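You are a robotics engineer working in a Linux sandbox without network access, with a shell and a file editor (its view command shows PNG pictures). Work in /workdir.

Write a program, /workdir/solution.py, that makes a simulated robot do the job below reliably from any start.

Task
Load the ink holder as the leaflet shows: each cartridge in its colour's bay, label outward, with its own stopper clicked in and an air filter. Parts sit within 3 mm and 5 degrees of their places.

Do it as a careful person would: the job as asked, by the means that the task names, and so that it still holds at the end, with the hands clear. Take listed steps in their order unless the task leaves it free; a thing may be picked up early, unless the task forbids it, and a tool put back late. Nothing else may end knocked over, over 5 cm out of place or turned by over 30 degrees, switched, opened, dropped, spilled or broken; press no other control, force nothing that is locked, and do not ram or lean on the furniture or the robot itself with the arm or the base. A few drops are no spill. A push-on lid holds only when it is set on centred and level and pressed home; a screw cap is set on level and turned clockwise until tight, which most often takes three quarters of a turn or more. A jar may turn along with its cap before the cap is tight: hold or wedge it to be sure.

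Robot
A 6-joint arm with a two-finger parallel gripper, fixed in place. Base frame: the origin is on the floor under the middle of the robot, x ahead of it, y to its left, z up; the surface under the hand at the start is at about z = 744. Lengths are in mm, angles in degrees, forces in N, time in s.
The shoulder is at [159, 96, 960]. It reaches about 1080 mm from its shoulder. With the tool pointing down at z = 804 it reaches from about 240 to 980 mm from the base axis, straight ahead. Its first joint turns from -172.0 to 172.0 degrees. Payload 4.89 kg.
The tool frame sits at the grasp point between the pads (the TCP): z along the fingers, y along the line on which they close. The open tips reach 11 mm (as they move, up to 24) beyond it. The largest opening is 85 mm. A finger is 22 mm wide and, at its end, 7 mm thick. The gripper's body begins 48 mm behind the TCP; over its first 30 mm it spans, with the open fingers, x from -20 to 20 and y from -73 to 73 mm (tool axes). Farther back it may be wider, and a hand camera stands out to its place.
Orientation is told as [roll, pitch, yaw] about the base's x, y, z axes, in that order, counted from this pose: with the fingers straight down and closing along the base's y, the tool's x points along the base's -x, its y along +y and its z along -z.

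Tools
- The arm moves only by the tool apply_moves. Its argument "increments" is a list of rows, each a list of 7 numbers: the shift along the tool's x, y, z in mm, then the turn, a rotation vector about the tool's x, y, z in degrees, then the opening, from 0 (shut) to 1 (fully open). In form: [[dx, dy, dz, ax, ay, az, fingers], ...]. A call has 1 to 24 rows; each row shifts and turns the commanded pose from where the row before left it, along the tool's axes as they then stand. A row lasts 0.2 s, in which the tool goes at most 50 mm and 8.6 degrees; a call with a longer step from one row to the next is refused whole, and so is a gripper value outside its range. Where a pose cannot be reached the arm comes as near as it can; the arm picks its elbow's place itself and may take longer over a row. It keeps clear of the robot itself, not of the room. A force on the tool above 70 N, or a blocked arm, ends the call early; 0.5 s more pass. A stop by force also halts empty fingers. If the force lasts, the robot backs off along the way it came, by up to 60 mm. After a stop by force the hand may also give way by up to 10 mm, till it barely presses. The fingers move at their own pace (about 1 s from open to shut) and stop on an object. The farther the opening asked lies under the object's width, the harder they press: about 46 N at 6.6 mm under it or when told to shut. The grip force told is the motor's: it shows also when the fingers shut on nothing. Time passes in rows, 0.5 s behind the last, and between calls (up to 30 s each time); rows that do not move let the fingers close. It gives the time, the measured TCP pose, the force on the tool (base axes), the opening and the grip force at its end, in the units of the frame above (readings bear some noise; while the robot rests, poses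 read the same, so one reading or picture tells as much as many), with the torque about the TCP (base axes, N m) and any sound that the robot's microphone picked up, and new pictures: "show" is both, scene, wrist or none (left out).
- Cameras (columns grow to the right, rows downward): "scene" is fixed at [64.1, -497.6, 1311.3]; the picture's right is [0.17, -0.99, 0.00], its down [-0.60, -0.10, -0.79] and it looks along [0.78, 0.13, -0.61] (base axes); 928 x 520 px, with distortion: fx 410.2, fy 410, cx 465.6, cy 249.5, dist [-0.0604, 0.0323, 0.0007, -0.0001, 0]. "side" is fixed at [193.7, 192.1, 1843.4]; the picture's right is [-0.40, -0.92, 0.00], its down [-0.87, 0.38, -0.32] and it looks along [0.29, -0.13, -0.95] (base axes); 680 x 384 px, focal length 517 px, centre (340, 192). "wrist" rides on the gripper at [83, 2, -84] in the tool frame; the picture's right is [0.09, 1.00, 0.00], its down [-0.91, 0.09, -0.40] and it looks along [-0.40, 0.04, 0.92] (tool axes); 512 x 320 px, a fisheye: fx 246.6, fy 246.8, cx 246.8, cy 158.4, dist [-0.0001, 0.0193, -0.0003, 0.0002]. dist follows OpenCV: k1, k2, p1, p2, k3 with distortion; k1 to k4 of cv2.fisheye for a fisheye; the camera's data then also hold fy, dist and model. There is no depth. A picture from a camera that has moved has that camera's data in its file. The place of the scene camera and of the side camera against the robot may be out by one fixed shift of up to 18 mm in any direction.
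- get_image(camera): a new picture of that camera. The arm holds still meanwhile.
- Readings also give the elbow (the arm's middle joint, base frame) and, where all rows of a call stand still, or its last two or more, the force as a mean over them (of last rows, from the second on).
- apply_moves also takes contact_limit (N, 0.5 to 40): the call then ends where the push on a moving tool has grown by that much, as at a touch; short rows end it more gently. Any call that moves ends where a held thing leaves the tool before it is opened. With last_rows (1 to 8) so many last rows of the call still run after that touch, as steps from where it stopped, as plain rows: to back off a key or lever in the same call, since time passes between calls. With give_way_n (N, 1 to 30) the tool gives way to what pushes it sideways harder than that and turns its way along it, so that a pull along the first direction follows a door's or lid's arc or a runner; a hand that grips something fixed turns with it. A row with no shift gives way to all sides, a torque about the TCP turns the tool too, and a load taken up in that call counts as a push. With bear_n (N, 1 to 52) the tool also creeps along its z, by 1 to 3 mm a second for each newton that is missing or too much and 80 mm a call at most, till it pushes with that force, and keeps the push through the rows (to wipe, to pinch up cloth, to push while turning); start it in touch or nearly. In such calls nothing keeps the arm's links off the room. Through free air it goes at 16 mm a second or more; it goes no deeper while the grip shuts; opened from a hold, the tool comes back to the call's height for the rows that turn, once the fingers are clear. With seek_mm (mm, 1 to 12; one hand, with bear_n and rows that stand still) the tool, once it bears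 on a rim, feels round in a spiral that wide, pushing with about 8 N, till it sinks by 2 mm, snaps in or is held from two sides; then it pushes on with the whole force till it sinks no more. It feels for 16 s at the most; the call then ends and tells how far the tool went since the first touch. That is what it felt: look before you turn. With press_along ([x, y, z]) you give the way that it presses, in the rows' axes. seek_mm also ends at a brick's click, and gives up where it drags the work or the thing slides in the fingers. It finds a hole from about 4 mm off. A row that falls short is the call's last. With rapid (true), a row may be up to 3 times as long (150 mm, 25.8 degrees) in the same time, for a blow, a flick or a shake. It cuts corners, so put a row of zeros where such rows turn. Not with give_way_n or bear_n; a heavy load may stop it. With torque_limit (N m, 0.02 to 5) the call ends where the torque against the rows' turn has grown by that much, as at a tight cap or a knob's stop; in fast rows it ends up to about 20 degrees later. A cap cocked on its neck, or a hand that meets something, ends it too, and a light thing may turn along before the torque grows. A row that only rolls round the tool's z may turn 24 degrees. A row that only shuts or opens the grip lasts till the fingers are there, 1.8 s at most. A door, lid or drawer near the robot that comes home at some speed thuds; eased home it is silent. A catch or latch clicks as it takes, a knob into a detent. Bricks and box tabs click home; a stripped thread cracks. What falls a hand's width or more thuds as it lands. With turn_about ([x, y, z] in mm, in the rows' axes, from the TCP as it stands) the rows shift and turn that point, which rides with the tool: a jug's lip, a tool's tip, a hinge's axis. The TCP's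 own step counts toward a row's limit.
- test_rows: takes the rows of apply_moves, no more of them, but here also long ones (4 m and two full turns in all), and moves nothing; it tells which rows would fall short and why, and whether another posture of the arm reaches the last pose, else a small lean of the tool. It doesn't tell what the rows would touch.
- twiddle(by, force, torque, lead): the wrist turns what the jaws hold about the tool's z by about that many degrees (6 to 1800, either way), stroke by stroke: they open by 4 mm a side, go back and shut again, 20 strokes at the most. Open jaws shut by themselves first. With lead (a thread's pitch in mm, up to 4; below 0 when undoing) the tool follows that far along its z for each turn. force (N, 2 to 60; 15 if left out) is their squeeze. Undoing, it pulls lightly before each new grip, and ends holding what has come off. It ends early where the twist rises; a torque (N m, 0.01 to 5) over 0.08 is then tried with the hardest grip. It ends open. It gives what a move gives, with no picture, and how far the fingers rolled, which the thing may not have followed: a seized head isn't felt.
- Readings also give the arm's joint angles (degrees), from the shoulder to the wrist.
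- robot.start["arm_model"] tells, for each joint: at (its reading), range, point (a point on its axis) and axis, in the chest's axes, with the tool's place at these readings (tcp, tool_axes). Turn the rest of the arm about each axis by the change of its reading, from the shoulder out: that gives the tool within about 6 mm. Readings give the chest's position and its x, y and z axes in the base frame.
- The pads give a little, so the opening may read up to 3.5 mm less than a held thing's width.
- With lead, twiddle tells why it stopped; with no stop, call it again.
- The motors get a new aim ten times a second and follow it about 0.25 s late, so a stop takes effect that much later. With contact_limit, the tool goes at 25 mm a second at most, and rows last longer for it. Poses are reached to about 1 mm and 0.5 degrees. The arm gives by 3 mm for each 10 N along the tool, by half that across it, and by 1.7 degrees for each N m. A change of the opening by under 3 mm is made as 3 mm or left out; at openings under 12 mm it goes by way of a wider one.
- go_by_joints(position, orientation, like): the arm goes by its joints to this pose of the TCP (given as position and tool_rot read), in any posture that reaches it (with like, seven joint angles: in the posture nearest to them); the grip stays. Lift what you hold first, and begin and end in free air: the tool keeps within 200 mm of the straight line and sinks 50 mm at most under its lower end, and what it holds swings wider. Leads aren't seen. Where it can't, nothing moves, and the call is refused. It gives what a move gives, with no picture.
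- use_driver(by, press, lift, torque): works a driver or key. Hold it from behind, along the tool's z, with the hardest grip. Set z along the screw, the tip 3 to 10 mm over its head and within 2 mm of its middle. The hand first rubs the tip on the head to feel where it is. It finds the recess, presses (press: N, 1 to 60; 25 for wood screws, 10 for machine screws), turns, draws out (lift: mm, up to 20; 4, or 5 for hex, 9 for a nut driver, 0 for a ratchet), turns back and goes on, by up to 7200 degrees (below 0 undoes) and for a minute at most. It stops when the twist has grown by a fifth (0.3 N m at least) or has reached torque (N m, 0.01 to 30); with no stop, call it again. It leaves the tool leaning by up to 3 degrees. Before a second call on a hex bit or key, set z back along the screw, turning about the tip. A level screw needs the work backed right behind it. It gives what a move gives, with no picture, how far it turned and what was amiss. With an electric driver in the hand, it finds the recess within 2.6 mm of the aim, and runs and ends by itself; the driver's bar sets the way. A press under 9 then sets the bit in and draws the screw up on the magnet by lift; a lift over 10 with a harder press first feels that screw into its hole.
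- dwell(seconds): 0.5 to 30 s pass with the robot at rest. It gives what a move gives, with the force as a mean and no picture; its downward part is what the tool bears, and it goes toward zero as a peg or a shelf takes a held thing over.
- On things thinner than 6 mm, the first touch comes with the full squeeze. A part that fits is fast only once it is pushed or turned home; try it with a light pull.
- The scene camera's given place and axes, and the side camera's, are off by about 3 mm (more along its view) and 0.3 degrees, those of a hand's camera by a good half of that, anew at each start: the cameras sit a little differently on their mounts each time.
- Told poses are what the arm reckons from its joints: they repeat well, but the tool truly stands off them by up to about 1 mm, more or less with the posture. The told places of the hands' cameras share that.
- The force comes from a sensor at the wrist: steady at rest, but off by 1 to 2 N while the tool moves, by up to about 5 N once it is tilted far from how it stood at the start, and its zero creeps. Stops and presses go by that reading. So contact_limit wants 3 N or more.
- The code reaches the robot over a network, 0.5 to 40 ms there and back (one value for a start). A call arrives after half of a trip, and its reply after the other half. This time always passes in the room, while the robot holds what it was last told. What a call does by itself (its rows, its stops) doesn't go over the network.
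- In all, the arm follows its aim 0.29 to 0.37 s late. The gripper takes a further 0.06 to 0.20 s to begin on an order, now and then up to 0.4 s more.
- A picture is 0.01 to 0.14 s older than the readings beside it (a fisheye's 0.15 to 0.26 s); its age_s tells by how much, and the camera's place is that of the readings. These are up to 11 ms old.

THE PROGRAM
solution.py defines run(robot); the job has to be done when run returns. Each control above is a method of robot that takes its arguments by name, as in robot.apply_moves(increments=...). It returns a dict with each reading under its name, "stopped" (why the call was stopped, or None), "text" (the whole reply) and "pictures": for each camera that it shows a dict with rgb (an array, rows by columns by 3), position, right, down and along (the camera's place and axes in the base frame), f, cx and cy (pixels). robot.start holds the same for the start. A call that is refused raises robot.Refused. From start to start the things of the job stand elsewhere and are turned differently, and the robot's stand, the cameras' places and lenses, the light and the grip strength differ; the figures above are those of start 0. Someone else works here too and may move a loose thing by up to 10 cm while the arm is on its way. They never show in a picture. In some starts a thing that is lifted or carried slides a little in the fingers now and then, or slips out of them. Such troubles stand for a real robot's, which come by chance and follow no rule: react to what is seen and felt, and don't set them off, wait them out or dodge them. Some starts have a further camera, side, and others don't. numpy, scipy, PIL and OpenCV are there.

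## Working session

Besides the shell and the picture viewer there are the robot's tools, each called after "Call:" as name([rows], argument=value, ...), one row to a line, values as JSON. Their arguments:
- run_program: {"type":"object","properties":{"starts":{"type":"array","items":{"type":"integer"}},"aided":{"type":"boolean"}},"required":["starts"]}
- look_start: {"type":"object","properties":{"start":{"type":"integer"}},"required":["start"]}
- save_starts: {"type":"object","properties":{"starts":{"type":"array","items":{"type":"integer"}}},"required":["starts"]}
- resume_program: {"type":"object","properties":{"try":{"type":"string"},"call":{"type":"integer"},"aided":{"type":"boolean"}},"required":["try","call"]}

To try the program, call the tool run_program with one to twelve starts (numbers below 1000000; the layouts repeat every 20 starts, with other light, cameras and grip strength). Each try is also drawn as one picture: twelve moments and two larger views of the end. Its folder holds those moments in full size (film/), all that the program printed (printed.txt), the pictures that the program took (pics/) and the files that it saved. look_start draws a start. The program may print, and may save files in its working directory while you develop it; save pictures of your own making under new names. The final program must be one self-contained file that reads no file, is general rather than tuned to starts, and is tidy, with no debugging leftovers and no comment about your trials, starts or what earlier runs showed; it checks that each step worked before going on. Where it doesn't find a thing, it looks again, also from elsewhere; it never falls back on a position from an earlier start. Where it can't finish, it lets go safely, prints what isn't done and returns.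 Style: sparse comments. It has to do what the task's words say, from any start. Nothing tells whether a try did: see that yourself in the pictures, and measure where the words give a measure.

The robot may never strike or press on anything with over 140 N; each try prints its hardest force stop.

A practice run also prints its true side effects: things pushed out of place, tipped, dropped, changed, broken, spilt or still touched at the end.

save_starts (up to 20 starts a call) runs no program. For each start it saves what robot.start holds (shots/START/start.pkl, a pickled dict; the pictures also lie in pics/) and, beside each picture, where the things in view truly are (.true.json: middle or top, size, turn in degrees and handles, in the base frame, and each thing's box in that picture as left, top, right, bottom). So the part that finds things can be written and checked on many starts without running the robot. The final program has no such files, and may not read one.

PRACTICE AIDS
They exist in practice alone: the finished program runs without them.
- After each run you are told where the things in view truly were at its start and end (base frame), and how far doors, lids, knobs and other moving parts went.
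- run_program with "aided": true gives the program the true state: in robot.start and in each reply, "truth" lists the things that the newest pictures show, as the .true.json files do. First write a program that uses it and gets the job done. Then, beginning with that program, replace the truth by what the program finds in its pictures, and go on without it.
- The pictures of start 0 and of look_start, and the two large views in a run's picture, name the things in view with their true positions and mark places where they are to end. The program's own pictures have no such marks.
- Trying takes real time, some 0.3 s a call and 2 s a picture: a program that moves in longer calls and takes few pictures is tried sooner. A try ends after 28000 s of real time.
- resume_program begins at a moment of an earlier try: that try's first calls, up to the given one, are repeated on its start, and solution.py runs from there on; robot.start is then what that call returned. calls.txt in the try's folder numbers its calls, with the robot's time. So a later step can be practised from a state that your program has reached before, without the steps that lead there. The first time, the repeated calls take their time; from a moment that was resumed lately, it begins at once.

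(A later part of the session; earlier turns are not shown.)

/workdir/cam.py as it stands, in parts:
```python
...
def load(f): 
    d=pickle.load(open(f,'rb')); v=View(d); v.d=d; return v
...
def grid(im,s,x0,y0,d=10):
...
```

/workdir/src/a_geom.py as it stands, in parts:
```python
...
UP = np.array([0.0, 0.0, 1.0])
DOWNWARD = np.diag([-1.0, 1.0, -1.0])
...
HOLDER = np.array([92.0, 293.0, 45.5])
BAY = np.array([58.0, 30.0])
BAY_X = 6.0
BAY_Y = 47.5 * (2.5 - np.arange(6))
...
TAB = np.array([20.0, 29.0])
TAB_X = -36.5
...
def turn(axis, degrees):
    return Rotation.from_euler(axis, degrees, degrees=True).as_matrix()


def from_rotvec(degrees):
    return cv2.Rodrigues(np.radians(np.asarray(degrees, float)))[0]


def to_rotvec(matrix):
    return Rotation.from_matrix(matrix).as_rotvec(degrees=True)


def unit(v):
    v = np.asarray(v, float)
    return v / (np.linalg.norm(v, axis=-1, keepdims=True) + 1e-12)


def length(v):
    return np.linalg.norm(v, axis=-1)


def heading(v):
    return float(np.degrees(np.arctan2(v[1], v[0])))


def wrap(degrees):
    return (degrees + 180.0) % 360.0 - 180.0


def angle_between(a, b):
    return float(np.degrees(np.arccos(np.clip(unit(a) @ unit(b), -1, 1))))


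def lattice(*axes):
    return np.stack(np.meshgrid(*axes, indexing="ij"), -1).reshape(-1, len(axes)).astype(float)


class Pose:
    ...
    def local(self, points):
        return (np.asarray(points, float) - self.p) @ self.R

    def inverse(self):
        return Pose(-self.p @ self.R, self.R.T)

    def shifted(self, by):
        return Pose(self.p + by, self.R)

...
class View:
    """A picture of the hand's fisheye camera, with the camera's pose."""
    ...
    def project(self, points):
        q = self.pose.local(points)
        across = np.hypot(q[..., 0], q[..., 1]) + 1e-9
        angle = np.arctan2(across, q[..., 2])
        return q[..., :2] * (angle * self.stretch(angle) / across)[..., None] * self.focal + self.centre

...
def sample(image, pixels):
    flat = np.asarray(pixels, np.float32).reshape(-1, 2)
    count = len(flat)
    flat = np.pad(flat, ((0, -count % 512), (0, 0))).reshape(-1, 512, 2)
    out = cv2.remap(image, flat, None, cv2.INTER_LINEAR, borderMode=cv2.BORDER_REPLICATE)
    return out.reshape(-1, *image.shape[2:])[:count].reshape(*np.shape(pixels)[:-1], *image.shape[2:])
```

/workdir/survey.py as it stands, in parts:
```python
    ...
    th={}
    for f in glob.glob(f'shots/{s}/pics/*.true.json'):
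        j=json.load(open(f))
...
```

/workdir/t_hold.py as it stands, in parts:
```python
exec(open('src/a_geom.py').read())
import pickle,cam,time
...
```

View /workdir/v/a.png

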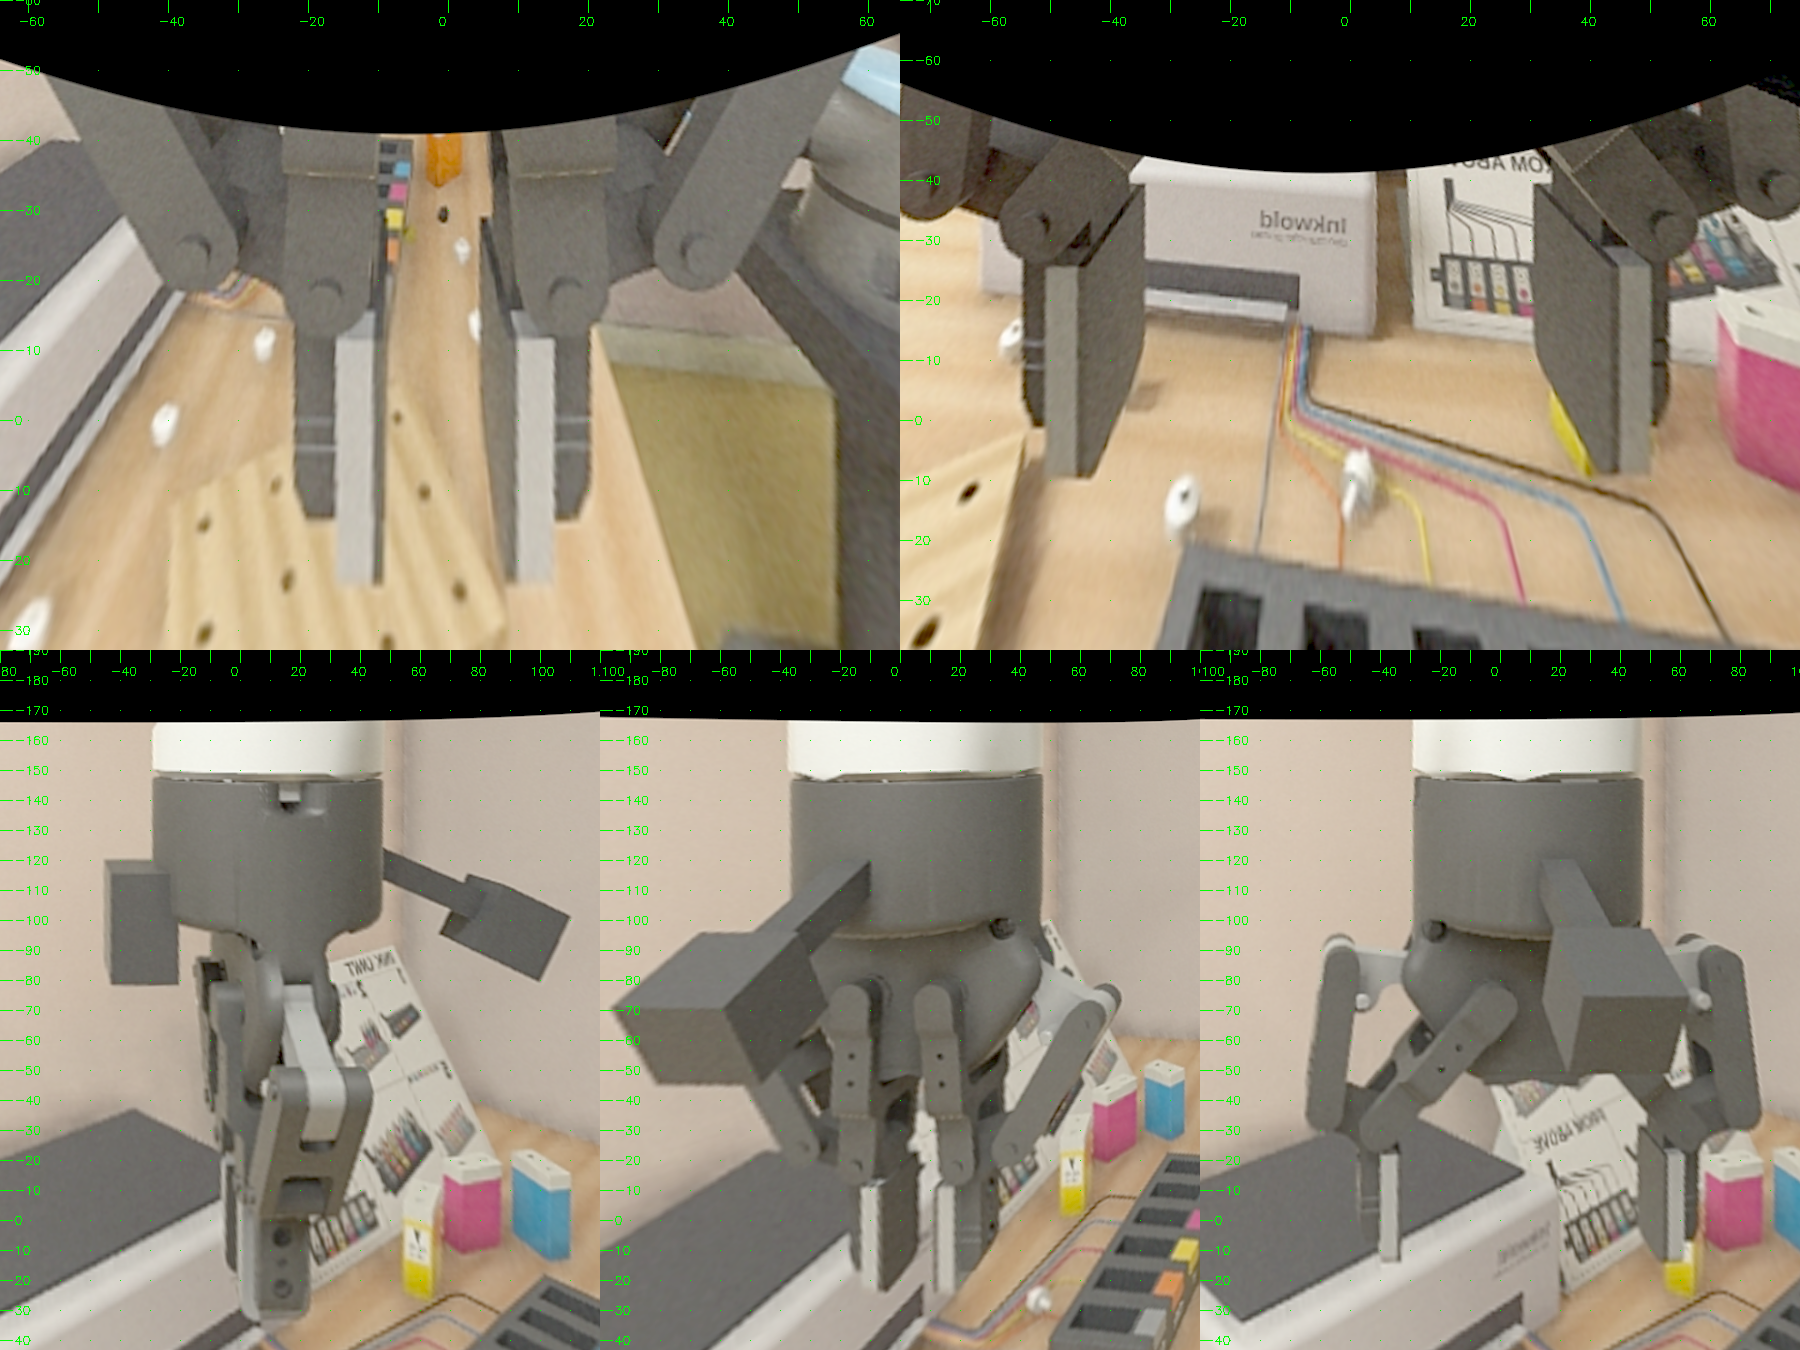

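```bash
cd /workdir; cat > t_dist.py <<'E'
exec(open('src/a_geom.py').read())
import json,glob,pickle,cam
H=[(562,-97,-3),(724,186,6),(619,-32,-3),(605,-29,3),(690,-86,-3),(654,17,3),(612,122,6),(680,-9,3),(666,-170,3),(733,22,6),(649,103,6),(700,-135,-6),(722,53,0),(748,77,3),(736,-106,-3),(712,-62,-3),(603,-27,-2),(576,52,-3),(718,-83,0),(653,20,-6)]
im=np.full((700,1400,3),255,np.uint8)
P=lambda q:(int(700-q[1]),int(350-q[0]))
cv2.rectangle(im,P((46,146)),P((-46,-146)),(0,0,0))
for y in BAY_Y: cv2.rectangle(im,P((35,y+15)),P((-23,y-15)),(0,0,0))
A=[]
for s in range(20):
    th={}
    for f in glob.glob(f'shots/{s}/pics/*.true.json'):
        for t in json.load(open(f))['things']: th[(t['name'],tuple(t['centre']))]=t
    F=Pose([*H[s][:2],0],turn('z',H[s][2]))
    for t in th.values():
        q=F.local(t['centre']); c='cart' in t['name']
        A.append([*q[:2],c])
        cv2.circle(im,P(q),4,(255,0,0) if c else (0,0,255) if 'stop' in t['name'] else (0,160,0),-1); cv2.putText(im,str(s),P(q),0,.4,(0,0,0))
A=np.array(A)
for c in (0,1): print(A[A[:,2]==c].min(0),A[A[:,2]==c].max(0))
cv2.imwrite('v/a.png',im)
E
python3 t_dist.py
cat > src/b_arm.py <<'E'


FULL_OPENING = 85.0


def tip_reach(opening):
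    """How far the fingertips stand beyond the TCP at this opening."""
    return float(np.sqrt(57.5 ** 2 - (opening / 2 - 5.5) ** 2) - 33.0)


def tool_axes(yaw, lean=0.0):
    """Fingers down and the camera behind them, as seen along yaw; lean swings the tips ahead."""
    return turn("z", yaw) @ turn("y", -lean) @ DOWNWARD


def swing_and_yaw(R):
    across = np.cross(-UP, R[:, 2])
    swing = unit(across) * angle_between(-UP, R[:, 2])
    return swing, heading(-from_rotvec(-swing) @ R[:, 0])


def finger_boxes(opening):
    """Corners (low, high) of boxes round the fingers' parts, in the tool frame."""
    tip, half = tip_reach(opening), opening / 2
    one = np.array([
        [[-11, half, tip - 37.5], [11, half + 7, tip]],
        [[-8, half + 7, tip - 38], [8, half + 13.5, tip - 6]],
        [[-15, half, tip - 60], [15, half + 14, tip - 35]],
        [[-14, half + 14, tip - 60], [14, min(half + 42, 74), tip - 40]],
        [[-20, min(half, 8), -92], [20, min(half + 20, 50), tip - 54]],
        [[-14, 30, -92], [14, 74, -45]],
    ])
    return np.concatenate([one, np.sort(one * [1, -1, 1], axis=1)])


class Kinematics:
    def __init__(self, start):
        model = start["arm_model"]
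        chest = Pose(start["chest position"], np.array(start["chest axes"]).T)
        self.used = [i for i, axis in enumerate(model["axis"]) if length(axis) > 0.5]
        self.at = np.array(model["at"])[self.used]
        self.limits = np.array(model["range"])[self.used]
        self.points = chest(np.array(model["point"])[self.used])
        self.axes = unit(np.array(model["axis"])[self.used]) @ chest.R.T
        self.tool = chest @ Pose(model["tcp"], np.array(model["tool_axes"]).T)

    def forward(self, joints):
        frame, points, axes = Pose(), [], []
        for point, axis, change in zip(self.points, self.axes, joints - self.at):
            points.append(frame(point))
            axes.append(frame.R @ axis)
            R = from_rotvec(axis * change)
            frame = frame @ Pose(point - R @ point, R)
        return frame @ self.tool, np.array(points), np.array(axes)

    def bearing(self, point):
        """The first joint's angle with the tool pointing down at this point."""
        def aim(p):
            offset = (p - self.points[0])[:2]
            return heading(offset) - np.degrees(np.arcsin(min(1.0, 127.0 / length(offset))))
        return self.at[0] + aim(point) - aim(self.tool.p)

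    def solve(self, pose, margin=3.0):
        """Joint angles for a pose in the starting posture, or None if it is out of reach."""
        first = self.bearing(pose([0, 0, -240]))
        joints = np.array([first, 20, 100, 120, 90, wrap(first - swing_and_yaw(pose.R)[1])])
        for _ in range(25):
            tool, points, axes = self.forward(joints)
            error = np.r_[(pose.p - tool.p) / 300, np.radians(to_rotvec(pose.R @ tool.R.T))]
            if length(error) < 1e-3:
                joints[-1] = wrap(joints[-1])
                free = np.all((joints > self.limits[:, 0] + margin) & (joints < self.limits[:, 1] - margin))
                return joints if free and joints[2] > 14 else None
            J = np.vstack([np.cross(axes, tool.p - points).T / 300, axes.T])
            step = np.degrees(np.linalg.solve(J.T @ J + 1e-4 * np.eye(6), J.T @ error))
            joints = joints + step * min(1.0, 25 / np.abs(step).max())
        return None


class Arm:
    """Moves in absolute poses and keeps track of the pose that the robot was last told."""

    def __init__(self, robot):
        self.robot = robot
        self.kinematics = Kinematics(robot.start)
        self.note(robot.start)
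        self.aim, self.trust = self.tool, 1
        self.asked = FULL_OPENING
        picture = robot.start["pictures"]["wrist"]
        axes = np.array([picture["right"], picture["down"], picture["along"]]).T
        self.mount = self.tool.inverse() @ Pose(picture["position"], Rotation.from_matrix(axes).as_matrix())

    def note(self, reply):
        self.reply = reply
        self.tool = Pose(reply["position"], turn("xyz", reply["tool_rot"]) @ DOWNWARD)
        self.joints = np.array(reply["joint angles"])[self.kinematics.used]
        self.width = reply["gripper_width"]
        self.force = np.array(reply.get("mean force", reply["contact_force"]), float)

    def send(self, poses, **options):
        """Runs through the poses, one a row. False if it was stopped on the way."""
        for first in range(0, len(poses), 24):
            rows = []
            for pose in poses[first:first + 24]:
                step = self.aim.inverse() @ pose
                rows.append([float(v) for v in (*step.p, *to_rotvec(step.R), self.asked / FULL_OPENING)])
                self.aim = pose
            self.note(self.robot.apply_moves(increments=rows, **options))
            astray = length(self.tool.p - self.aim.p) > 3 or length(to_rotvec(self.tool.R @ self.aim.R.T)) > 1.5
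            self.trust = 1 if self.reply["stopped"] or astray or "bear_n" in options else min(self.trust + 1, 6)
            give = self.tool.R @ (self.force @ self.tool.R * [0.15, 0.15, 0.3])
            measured = self.tool.p - (give if length(self.force) > 6 else 0)
            self.aim = Pose(self.aim.p + (measured - self.aim.p) / self.trust,
                            from_rotvec(to_rotvec(self.tool.R @ self.aim.R.T) / self.trust) @ self.aim.R)
            if self.reply["stopped"]:
                return False
        return True

    def between(self, a, b, step=40.0):
        """Poses along a straight line, rolling the way round that the last joint allows."""
        def parts(pose):
            swing, yaw = swing_and_yaw(pose.R)
            joints = self.kinematics.solve(pose, margin=-5)
            near = self.kinematics.bearing(pose.p) if joints is None else joints[0] - joints[-1]
            return np.r_[pose.p, swing, near + wrap(yaw - near)]
        u, v = parts(a), parts(b)
        count = int(max(length((v - u)[:3]) / step, (length((v - u)[3:6]) + abs(v[6] - u[6])) / 8)) + 1
        return [Pose(w[:3], from_rotvec(w[3:6]) @ tool_axes(w[6])) for w in np.linspace(u, v, count + 1)[1:]]

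    def move(self, *targets, step=40.0, **options):
        poses = []
        for a, b in zip((self.aim, *targets), targets):
            poses += self.between(a, b, step) + [b]
        return self.send(poses, **options)

    def settle(self, target, tolerance=0.4):
        """Goes to a pose in free air and trims what the joints' friction leaves."""
        if not self.move(target):
            return False
        for _ in range(4):
            error = target.p - self.tool.p
            if length(error[:2]) < tolerance and abs(error[2]) < 2 * tolerance:
                break
            trimmed = self.aim.shifted(0.6 * error)
            self.send([trimmed.shifted(3 * UP), trimmed.shifted(3 * UP), trimmed, trimmed])
        return length(target.p - self.tool.p) < 3

    def jaws(self, opening):
        self.asked = float(np.clip(opening, 0, FULL_OPENING))
        self.send([self.aim] * 3)
        return self.width

    def look(self):
        self.send([self.aim] * 2, show="wrist")
        return View(self.reply["pictures"]["wrist"], self.tool, self.mount, self.width)
E
cat > src/x_collect.py <<'E'
import pickle,time
def spot_holder(view,z):
    step=3.0
    x=np.arange(-60,60.1,step)[:,None]; y=np.arange(-162,162.1,step)[None,:]
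    off=np.abs(y[...,None]-BAY_Y).min(-1)
    T=np.full((x.size,y.size),0.8,np.float32)
    T[(abs(x)<HOLDER[0]/2)&(abs(y)<HOLDER[1]/2)]=0.3
    T[(abs(x-BAY_X)<BAY[0]/2)&(off<BAY[1]/2)]=0.1
    T[(abs(x-TAB_X)<TAB[0]/2)&(off<TAB[1]/2)]=0.7
    def prep(im):
        im=np.log(im+0.03); return cv2.GaussianBlur(im,(0,0),1)-0.7*cv2.GaussianBlur(im,(0,0),7)
    T=prep(T)
    best=(-1,)
    g=np.arange(-510,510,step); grid=lattice(g,g,[0]).reshape(len(g),len(g),3)
    for yaw in range(-20,21,2):
        fr=Pose([650,0,z],turn('z',yaw))
        px=view.project(fr(grid))
        im=prep(sample(view.rgb.max(-1).astype(np.float32)/255,px))
        sc=cv2.matchTemplate(im,T,cv2.TM_CCOEFF_NORMED)
        i,j=np.unravel_index(sc.argmax(),sc.shape)
        if sc[i,j]>best[0]: best=(sc[i,j],Pose(fr(grid[i+x.size//2,j+y.size//2]),fr.R))
    return best
def run(robot):
    a=Arm(robot); D=[]
    def snap(tag):
        v=a.look(); D.append(dict(tag=tag,pic=a.reply['pictures']['wrist'],tool=(a.tool.p,a.tool.R),mount=(a.mount.p,a.mount.R),w=a.width,truth=a.reply.get('truth'))); return v
    a.move(Pose([560,0,1120],tool_axes(0)))
    sc,H=spot_holder(snap('high'),785); H=H.shifted(-45*UP)
    def at(x,y,z,yaw,lean=0,tag=''):
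        if not a.move(H@Pose([x,y,z],tool_axes(yaw,lean))): print(a.reply['stopped'],x,y,z,yaw)
        snap(tag)
    for x,y,z,yaw,lean in [(-10,0,170,0,0),(-60,0,170,0,25),(20,0,175,0,-20),(0,0,170,90,0),(0,0,170,-90,0),(0,0,175,-150,0)]: at(x,y,z,yaw,lean,'cal')
    for i,x in enumerate((-115,10,135)):
        ys=np.arange(-480,481,160) if i!=1 else np.arange(-560,561,160)
        for y in ys[::(-1)**i]:
            p=H([x,y,230]); r=length(p[:2]-[60,0])
            if r>860: p[:2]=[60,0]+(p[:2]-[60,0])*860/r
            at(*H.local(p),0,0,'survey')
    pickle.dump(D,open('D.pkl','wb'))
E
cat src/a_geom.py src/b_arm.py src/x_collect.py > solution.py
```

```text
[-211.03568679 -475.10296423    0.        ] [176.95911969 104.6029141    0.        ]
[-226.2715963  -61.3690602    1.       ] [196.30708433 492.05843449   1.        ]
```

View /workdir/v/a.png

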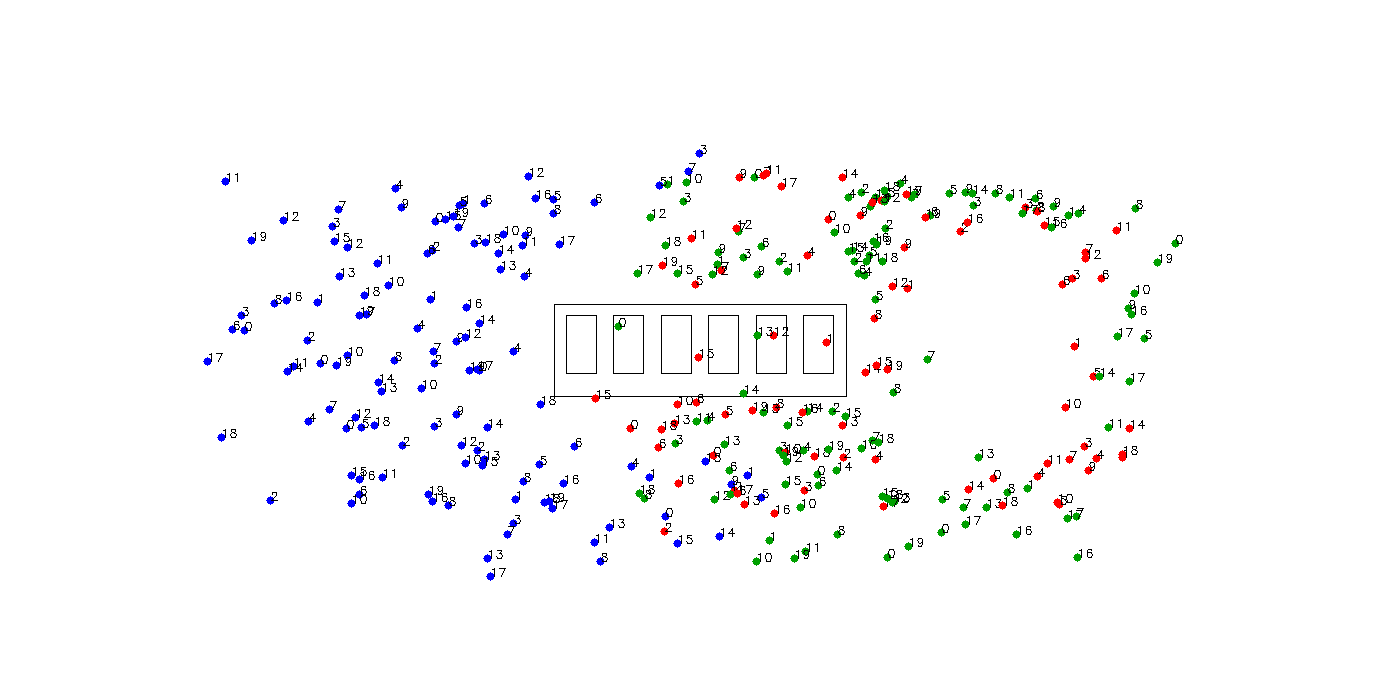

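```bash
cd /workdir; sed -i 's/ys=np.arange(-480,481,160) if i!=1 else np.arange(-560,561,160)/ys=np.arange(-440,361,160) if i!=1 else np.arange(-500,401,150)/' src/x_collect.py; cat src/a_geom.py src/b_arm.py src/x_collect.py > solution.py
```

```text
(no output)
```

Call:
run_program(starts=[15], aided=true)

```text
start 15: the program ran to its end; ended at 82 s after 52 calls; force stops 0; side effects: none; picture: runs/007_start15/film.png
truly, at the start (base frame, mm): black ink cartridge middle [605.0, 293.0, 778.0], turned 51.0 degrees; air filter middle [790.0, -44.0, 740.0], turned -31.0 degrees; cyan ink cartridge middle [856.0, 185.0, 778.0], turned -28.0 degrees; air filter middle [573.0, -140.0, 746.0], turned -82.0 degrees; magenta ink cartridge middle [520.0, -29.0, 778.0], turned -158.0 degrees; air filter middle [638.0, -204.0, 746.0], turned -121.0 degrees; yellow ink cartridge middle [608.0, 161.0, 778.0], turned -110.0 degrees; air filter middle [803.0, -215.0, 746.0], turned -165.0 degrees; orange ink cartridge middle [600.0, -62.0, 778.0], turned 9.0 degrees; air filter middle [632.0, -145.0, 746.0], turned 150.0 degrees; grey ink cartridge middle [839.0, 297.0, 778.0], turned 30.0 degrees; air filter middle [556.0, -237.0, 746.0], turned -1.0 degrees; black stopper middle [705.0, -60.0, 750.0], turned -174.0 degrees; cyan stopper middle [669.0, 45.0, 738.0], turned -152.0 degrees; magenta stopper middle [818.0, -413.0, 738.0], turned 166.0 degrees; yellow stopper middle [687.0, -237.0, 738.0], turned -89.0 degrees
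truly, at the end (base frame, mm): black ink cartridge middle [605.0, 293.0, 778.0], turned 51.0 degrees; air filter middle [790.0, -44.0, 740.0], turned -31.0 degrees; cyan ink cartridge middle [856.0, 185.0, 778.0], turned -28.0 degrees; air filter middle [573.0, -140.0, 746.0], turned -82.0 degrees; magenta ink cartridge middle [520.0, -29.0, 778.0], turned -158.0 degrees; air filter middle [638.0, -204.0, 746.0], turned -121.0 degrees; yellow ink cartridge middle [608.0, 161.0, 778.0], turned -110.0 degrees; air filter middle [803.0, -215.0, 746.0], turned -165.0 degrees; orange ink cartridge middle [600.0, -62.0, 778.0], turned 9.0 degrees; air filter middle [632.0, -145.0, 746.0], turned 150.0 degrees; grey ink cartridge middle [839.0, 297.0, 778.0], turned 30.0 degrees; air filter middle [556.0, -237.0, 746.0], turned -1.0 degrees; black stopper middle [705.0, -60.0, 750.0], turned -174.0 degrees; cyan stopper middle [669.0, 45.0, 738.0], turned -152.0 degrees; magenta stopper middle [818.0, -413.0, 738.0], turned 166.0 degrees; yellow stopper middle [687.0, -237.0, 738.0], turned -89.0 degrees
```

```bash
cd /workdir; cat > dev.py <<'E'
import glob,pickle,time,sys
for f in sorted(glob.glob('/workdir/src/[a-w]_*.py')): exec(compile(open(f).read(),f,'exec'))
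def loadD(path):
    out=[]
    for d in pickle.load(open(path,'rb')):
        v=View(d['pic'],Pose(*d['tool']),Pose(*d['mount']),d['w']); v.tag=d['tag']; v.truth=d['truth']; v.mount=Pose(*d['mount']); out.append(v)
    return out
def mont(ims,cols,out='v/a.png',sc=1,labels=None):
    ims=[np.ascontiguousarray(np.clip(i,0,255).astype(np.uint8)) for i in ims]
    ims=[i if i.ndim==3 else np.dstack([i]*3) for i in ims]
    if sc!=1: ims=[cv2.resize(i,None,fx=sc,fy=sc,interpolation=cv2.INTER_CUBIC if sc>1 else cv2.INTER_AREA) for i in ims]
    for k,i in enumerate(ims): cv2.putText(i,str(labels[k] if labels else k),(3,12),0,.45,(0,255,0),1)
    H=max(i.shape[0] for i in ims);W=max(i.shape[1] for i in ims)
    ims=[np.pad(i,((0,H-i.shape[0]),(0,W-i.shape[1]),(0,0))) for i in ims]
    while len(ims)%cols: ims.append(ims[0]*0)
    cv2.imwrite(out,np.vstack([np.hstack(ims[i:i+cols]) for i in range(0,len(ims),cols)])[:,:,::-1])
np.set_printoptions(precision=2,suppress=True,linewidth=200)
E
python3 -c "
from dev import *
V=loadD('runs/007_start15/D.pkl'); mont([v.rgb for v in V],5,sc=.75)"
```

```text
(no output)
```

View /workdir/v/a.png

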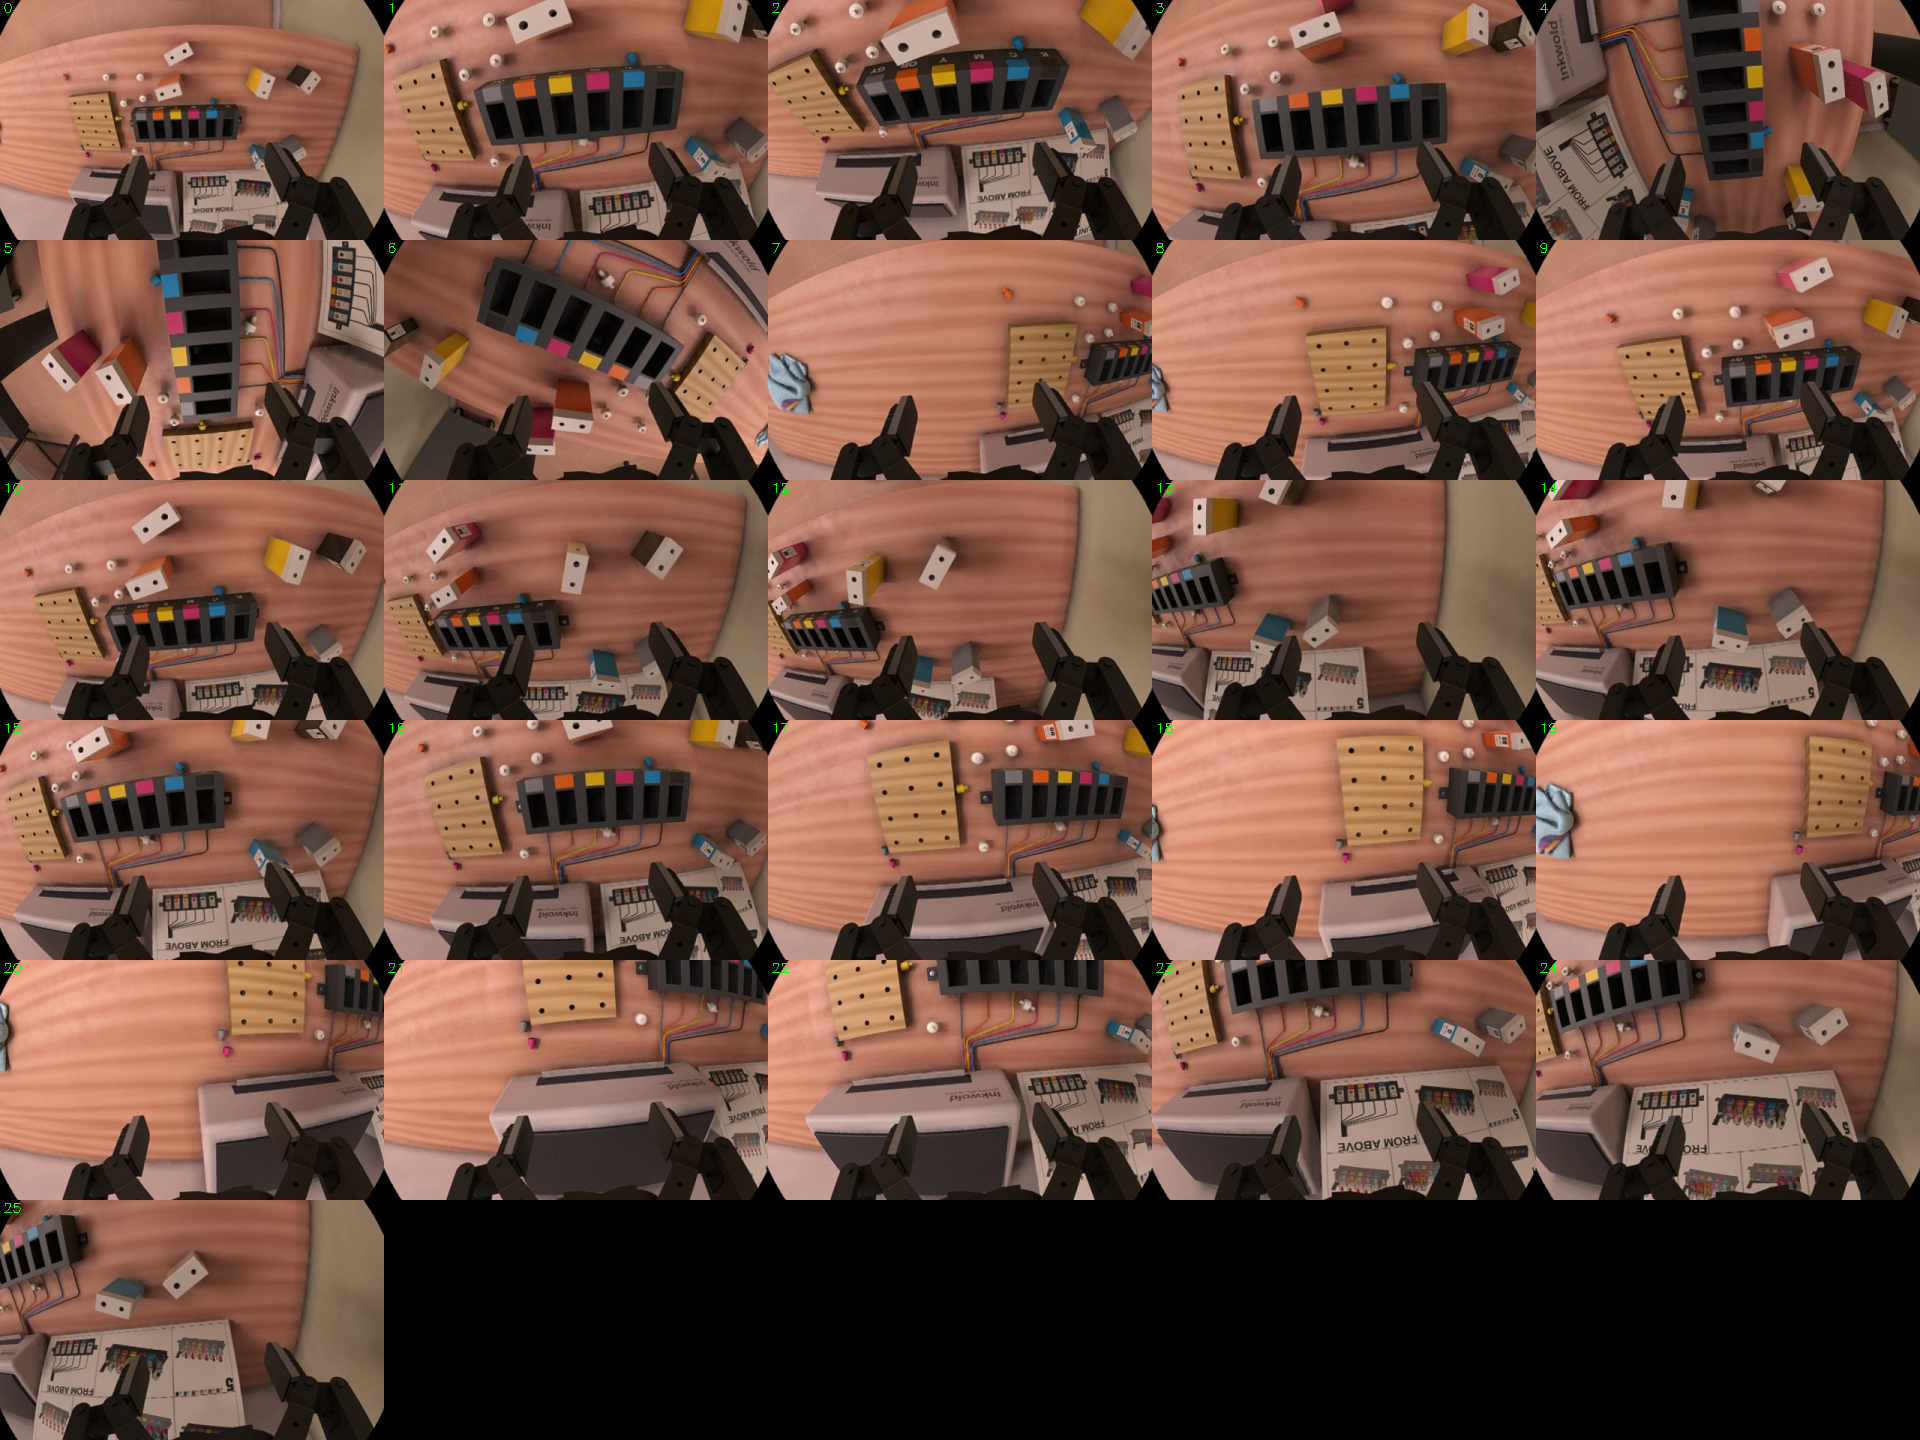

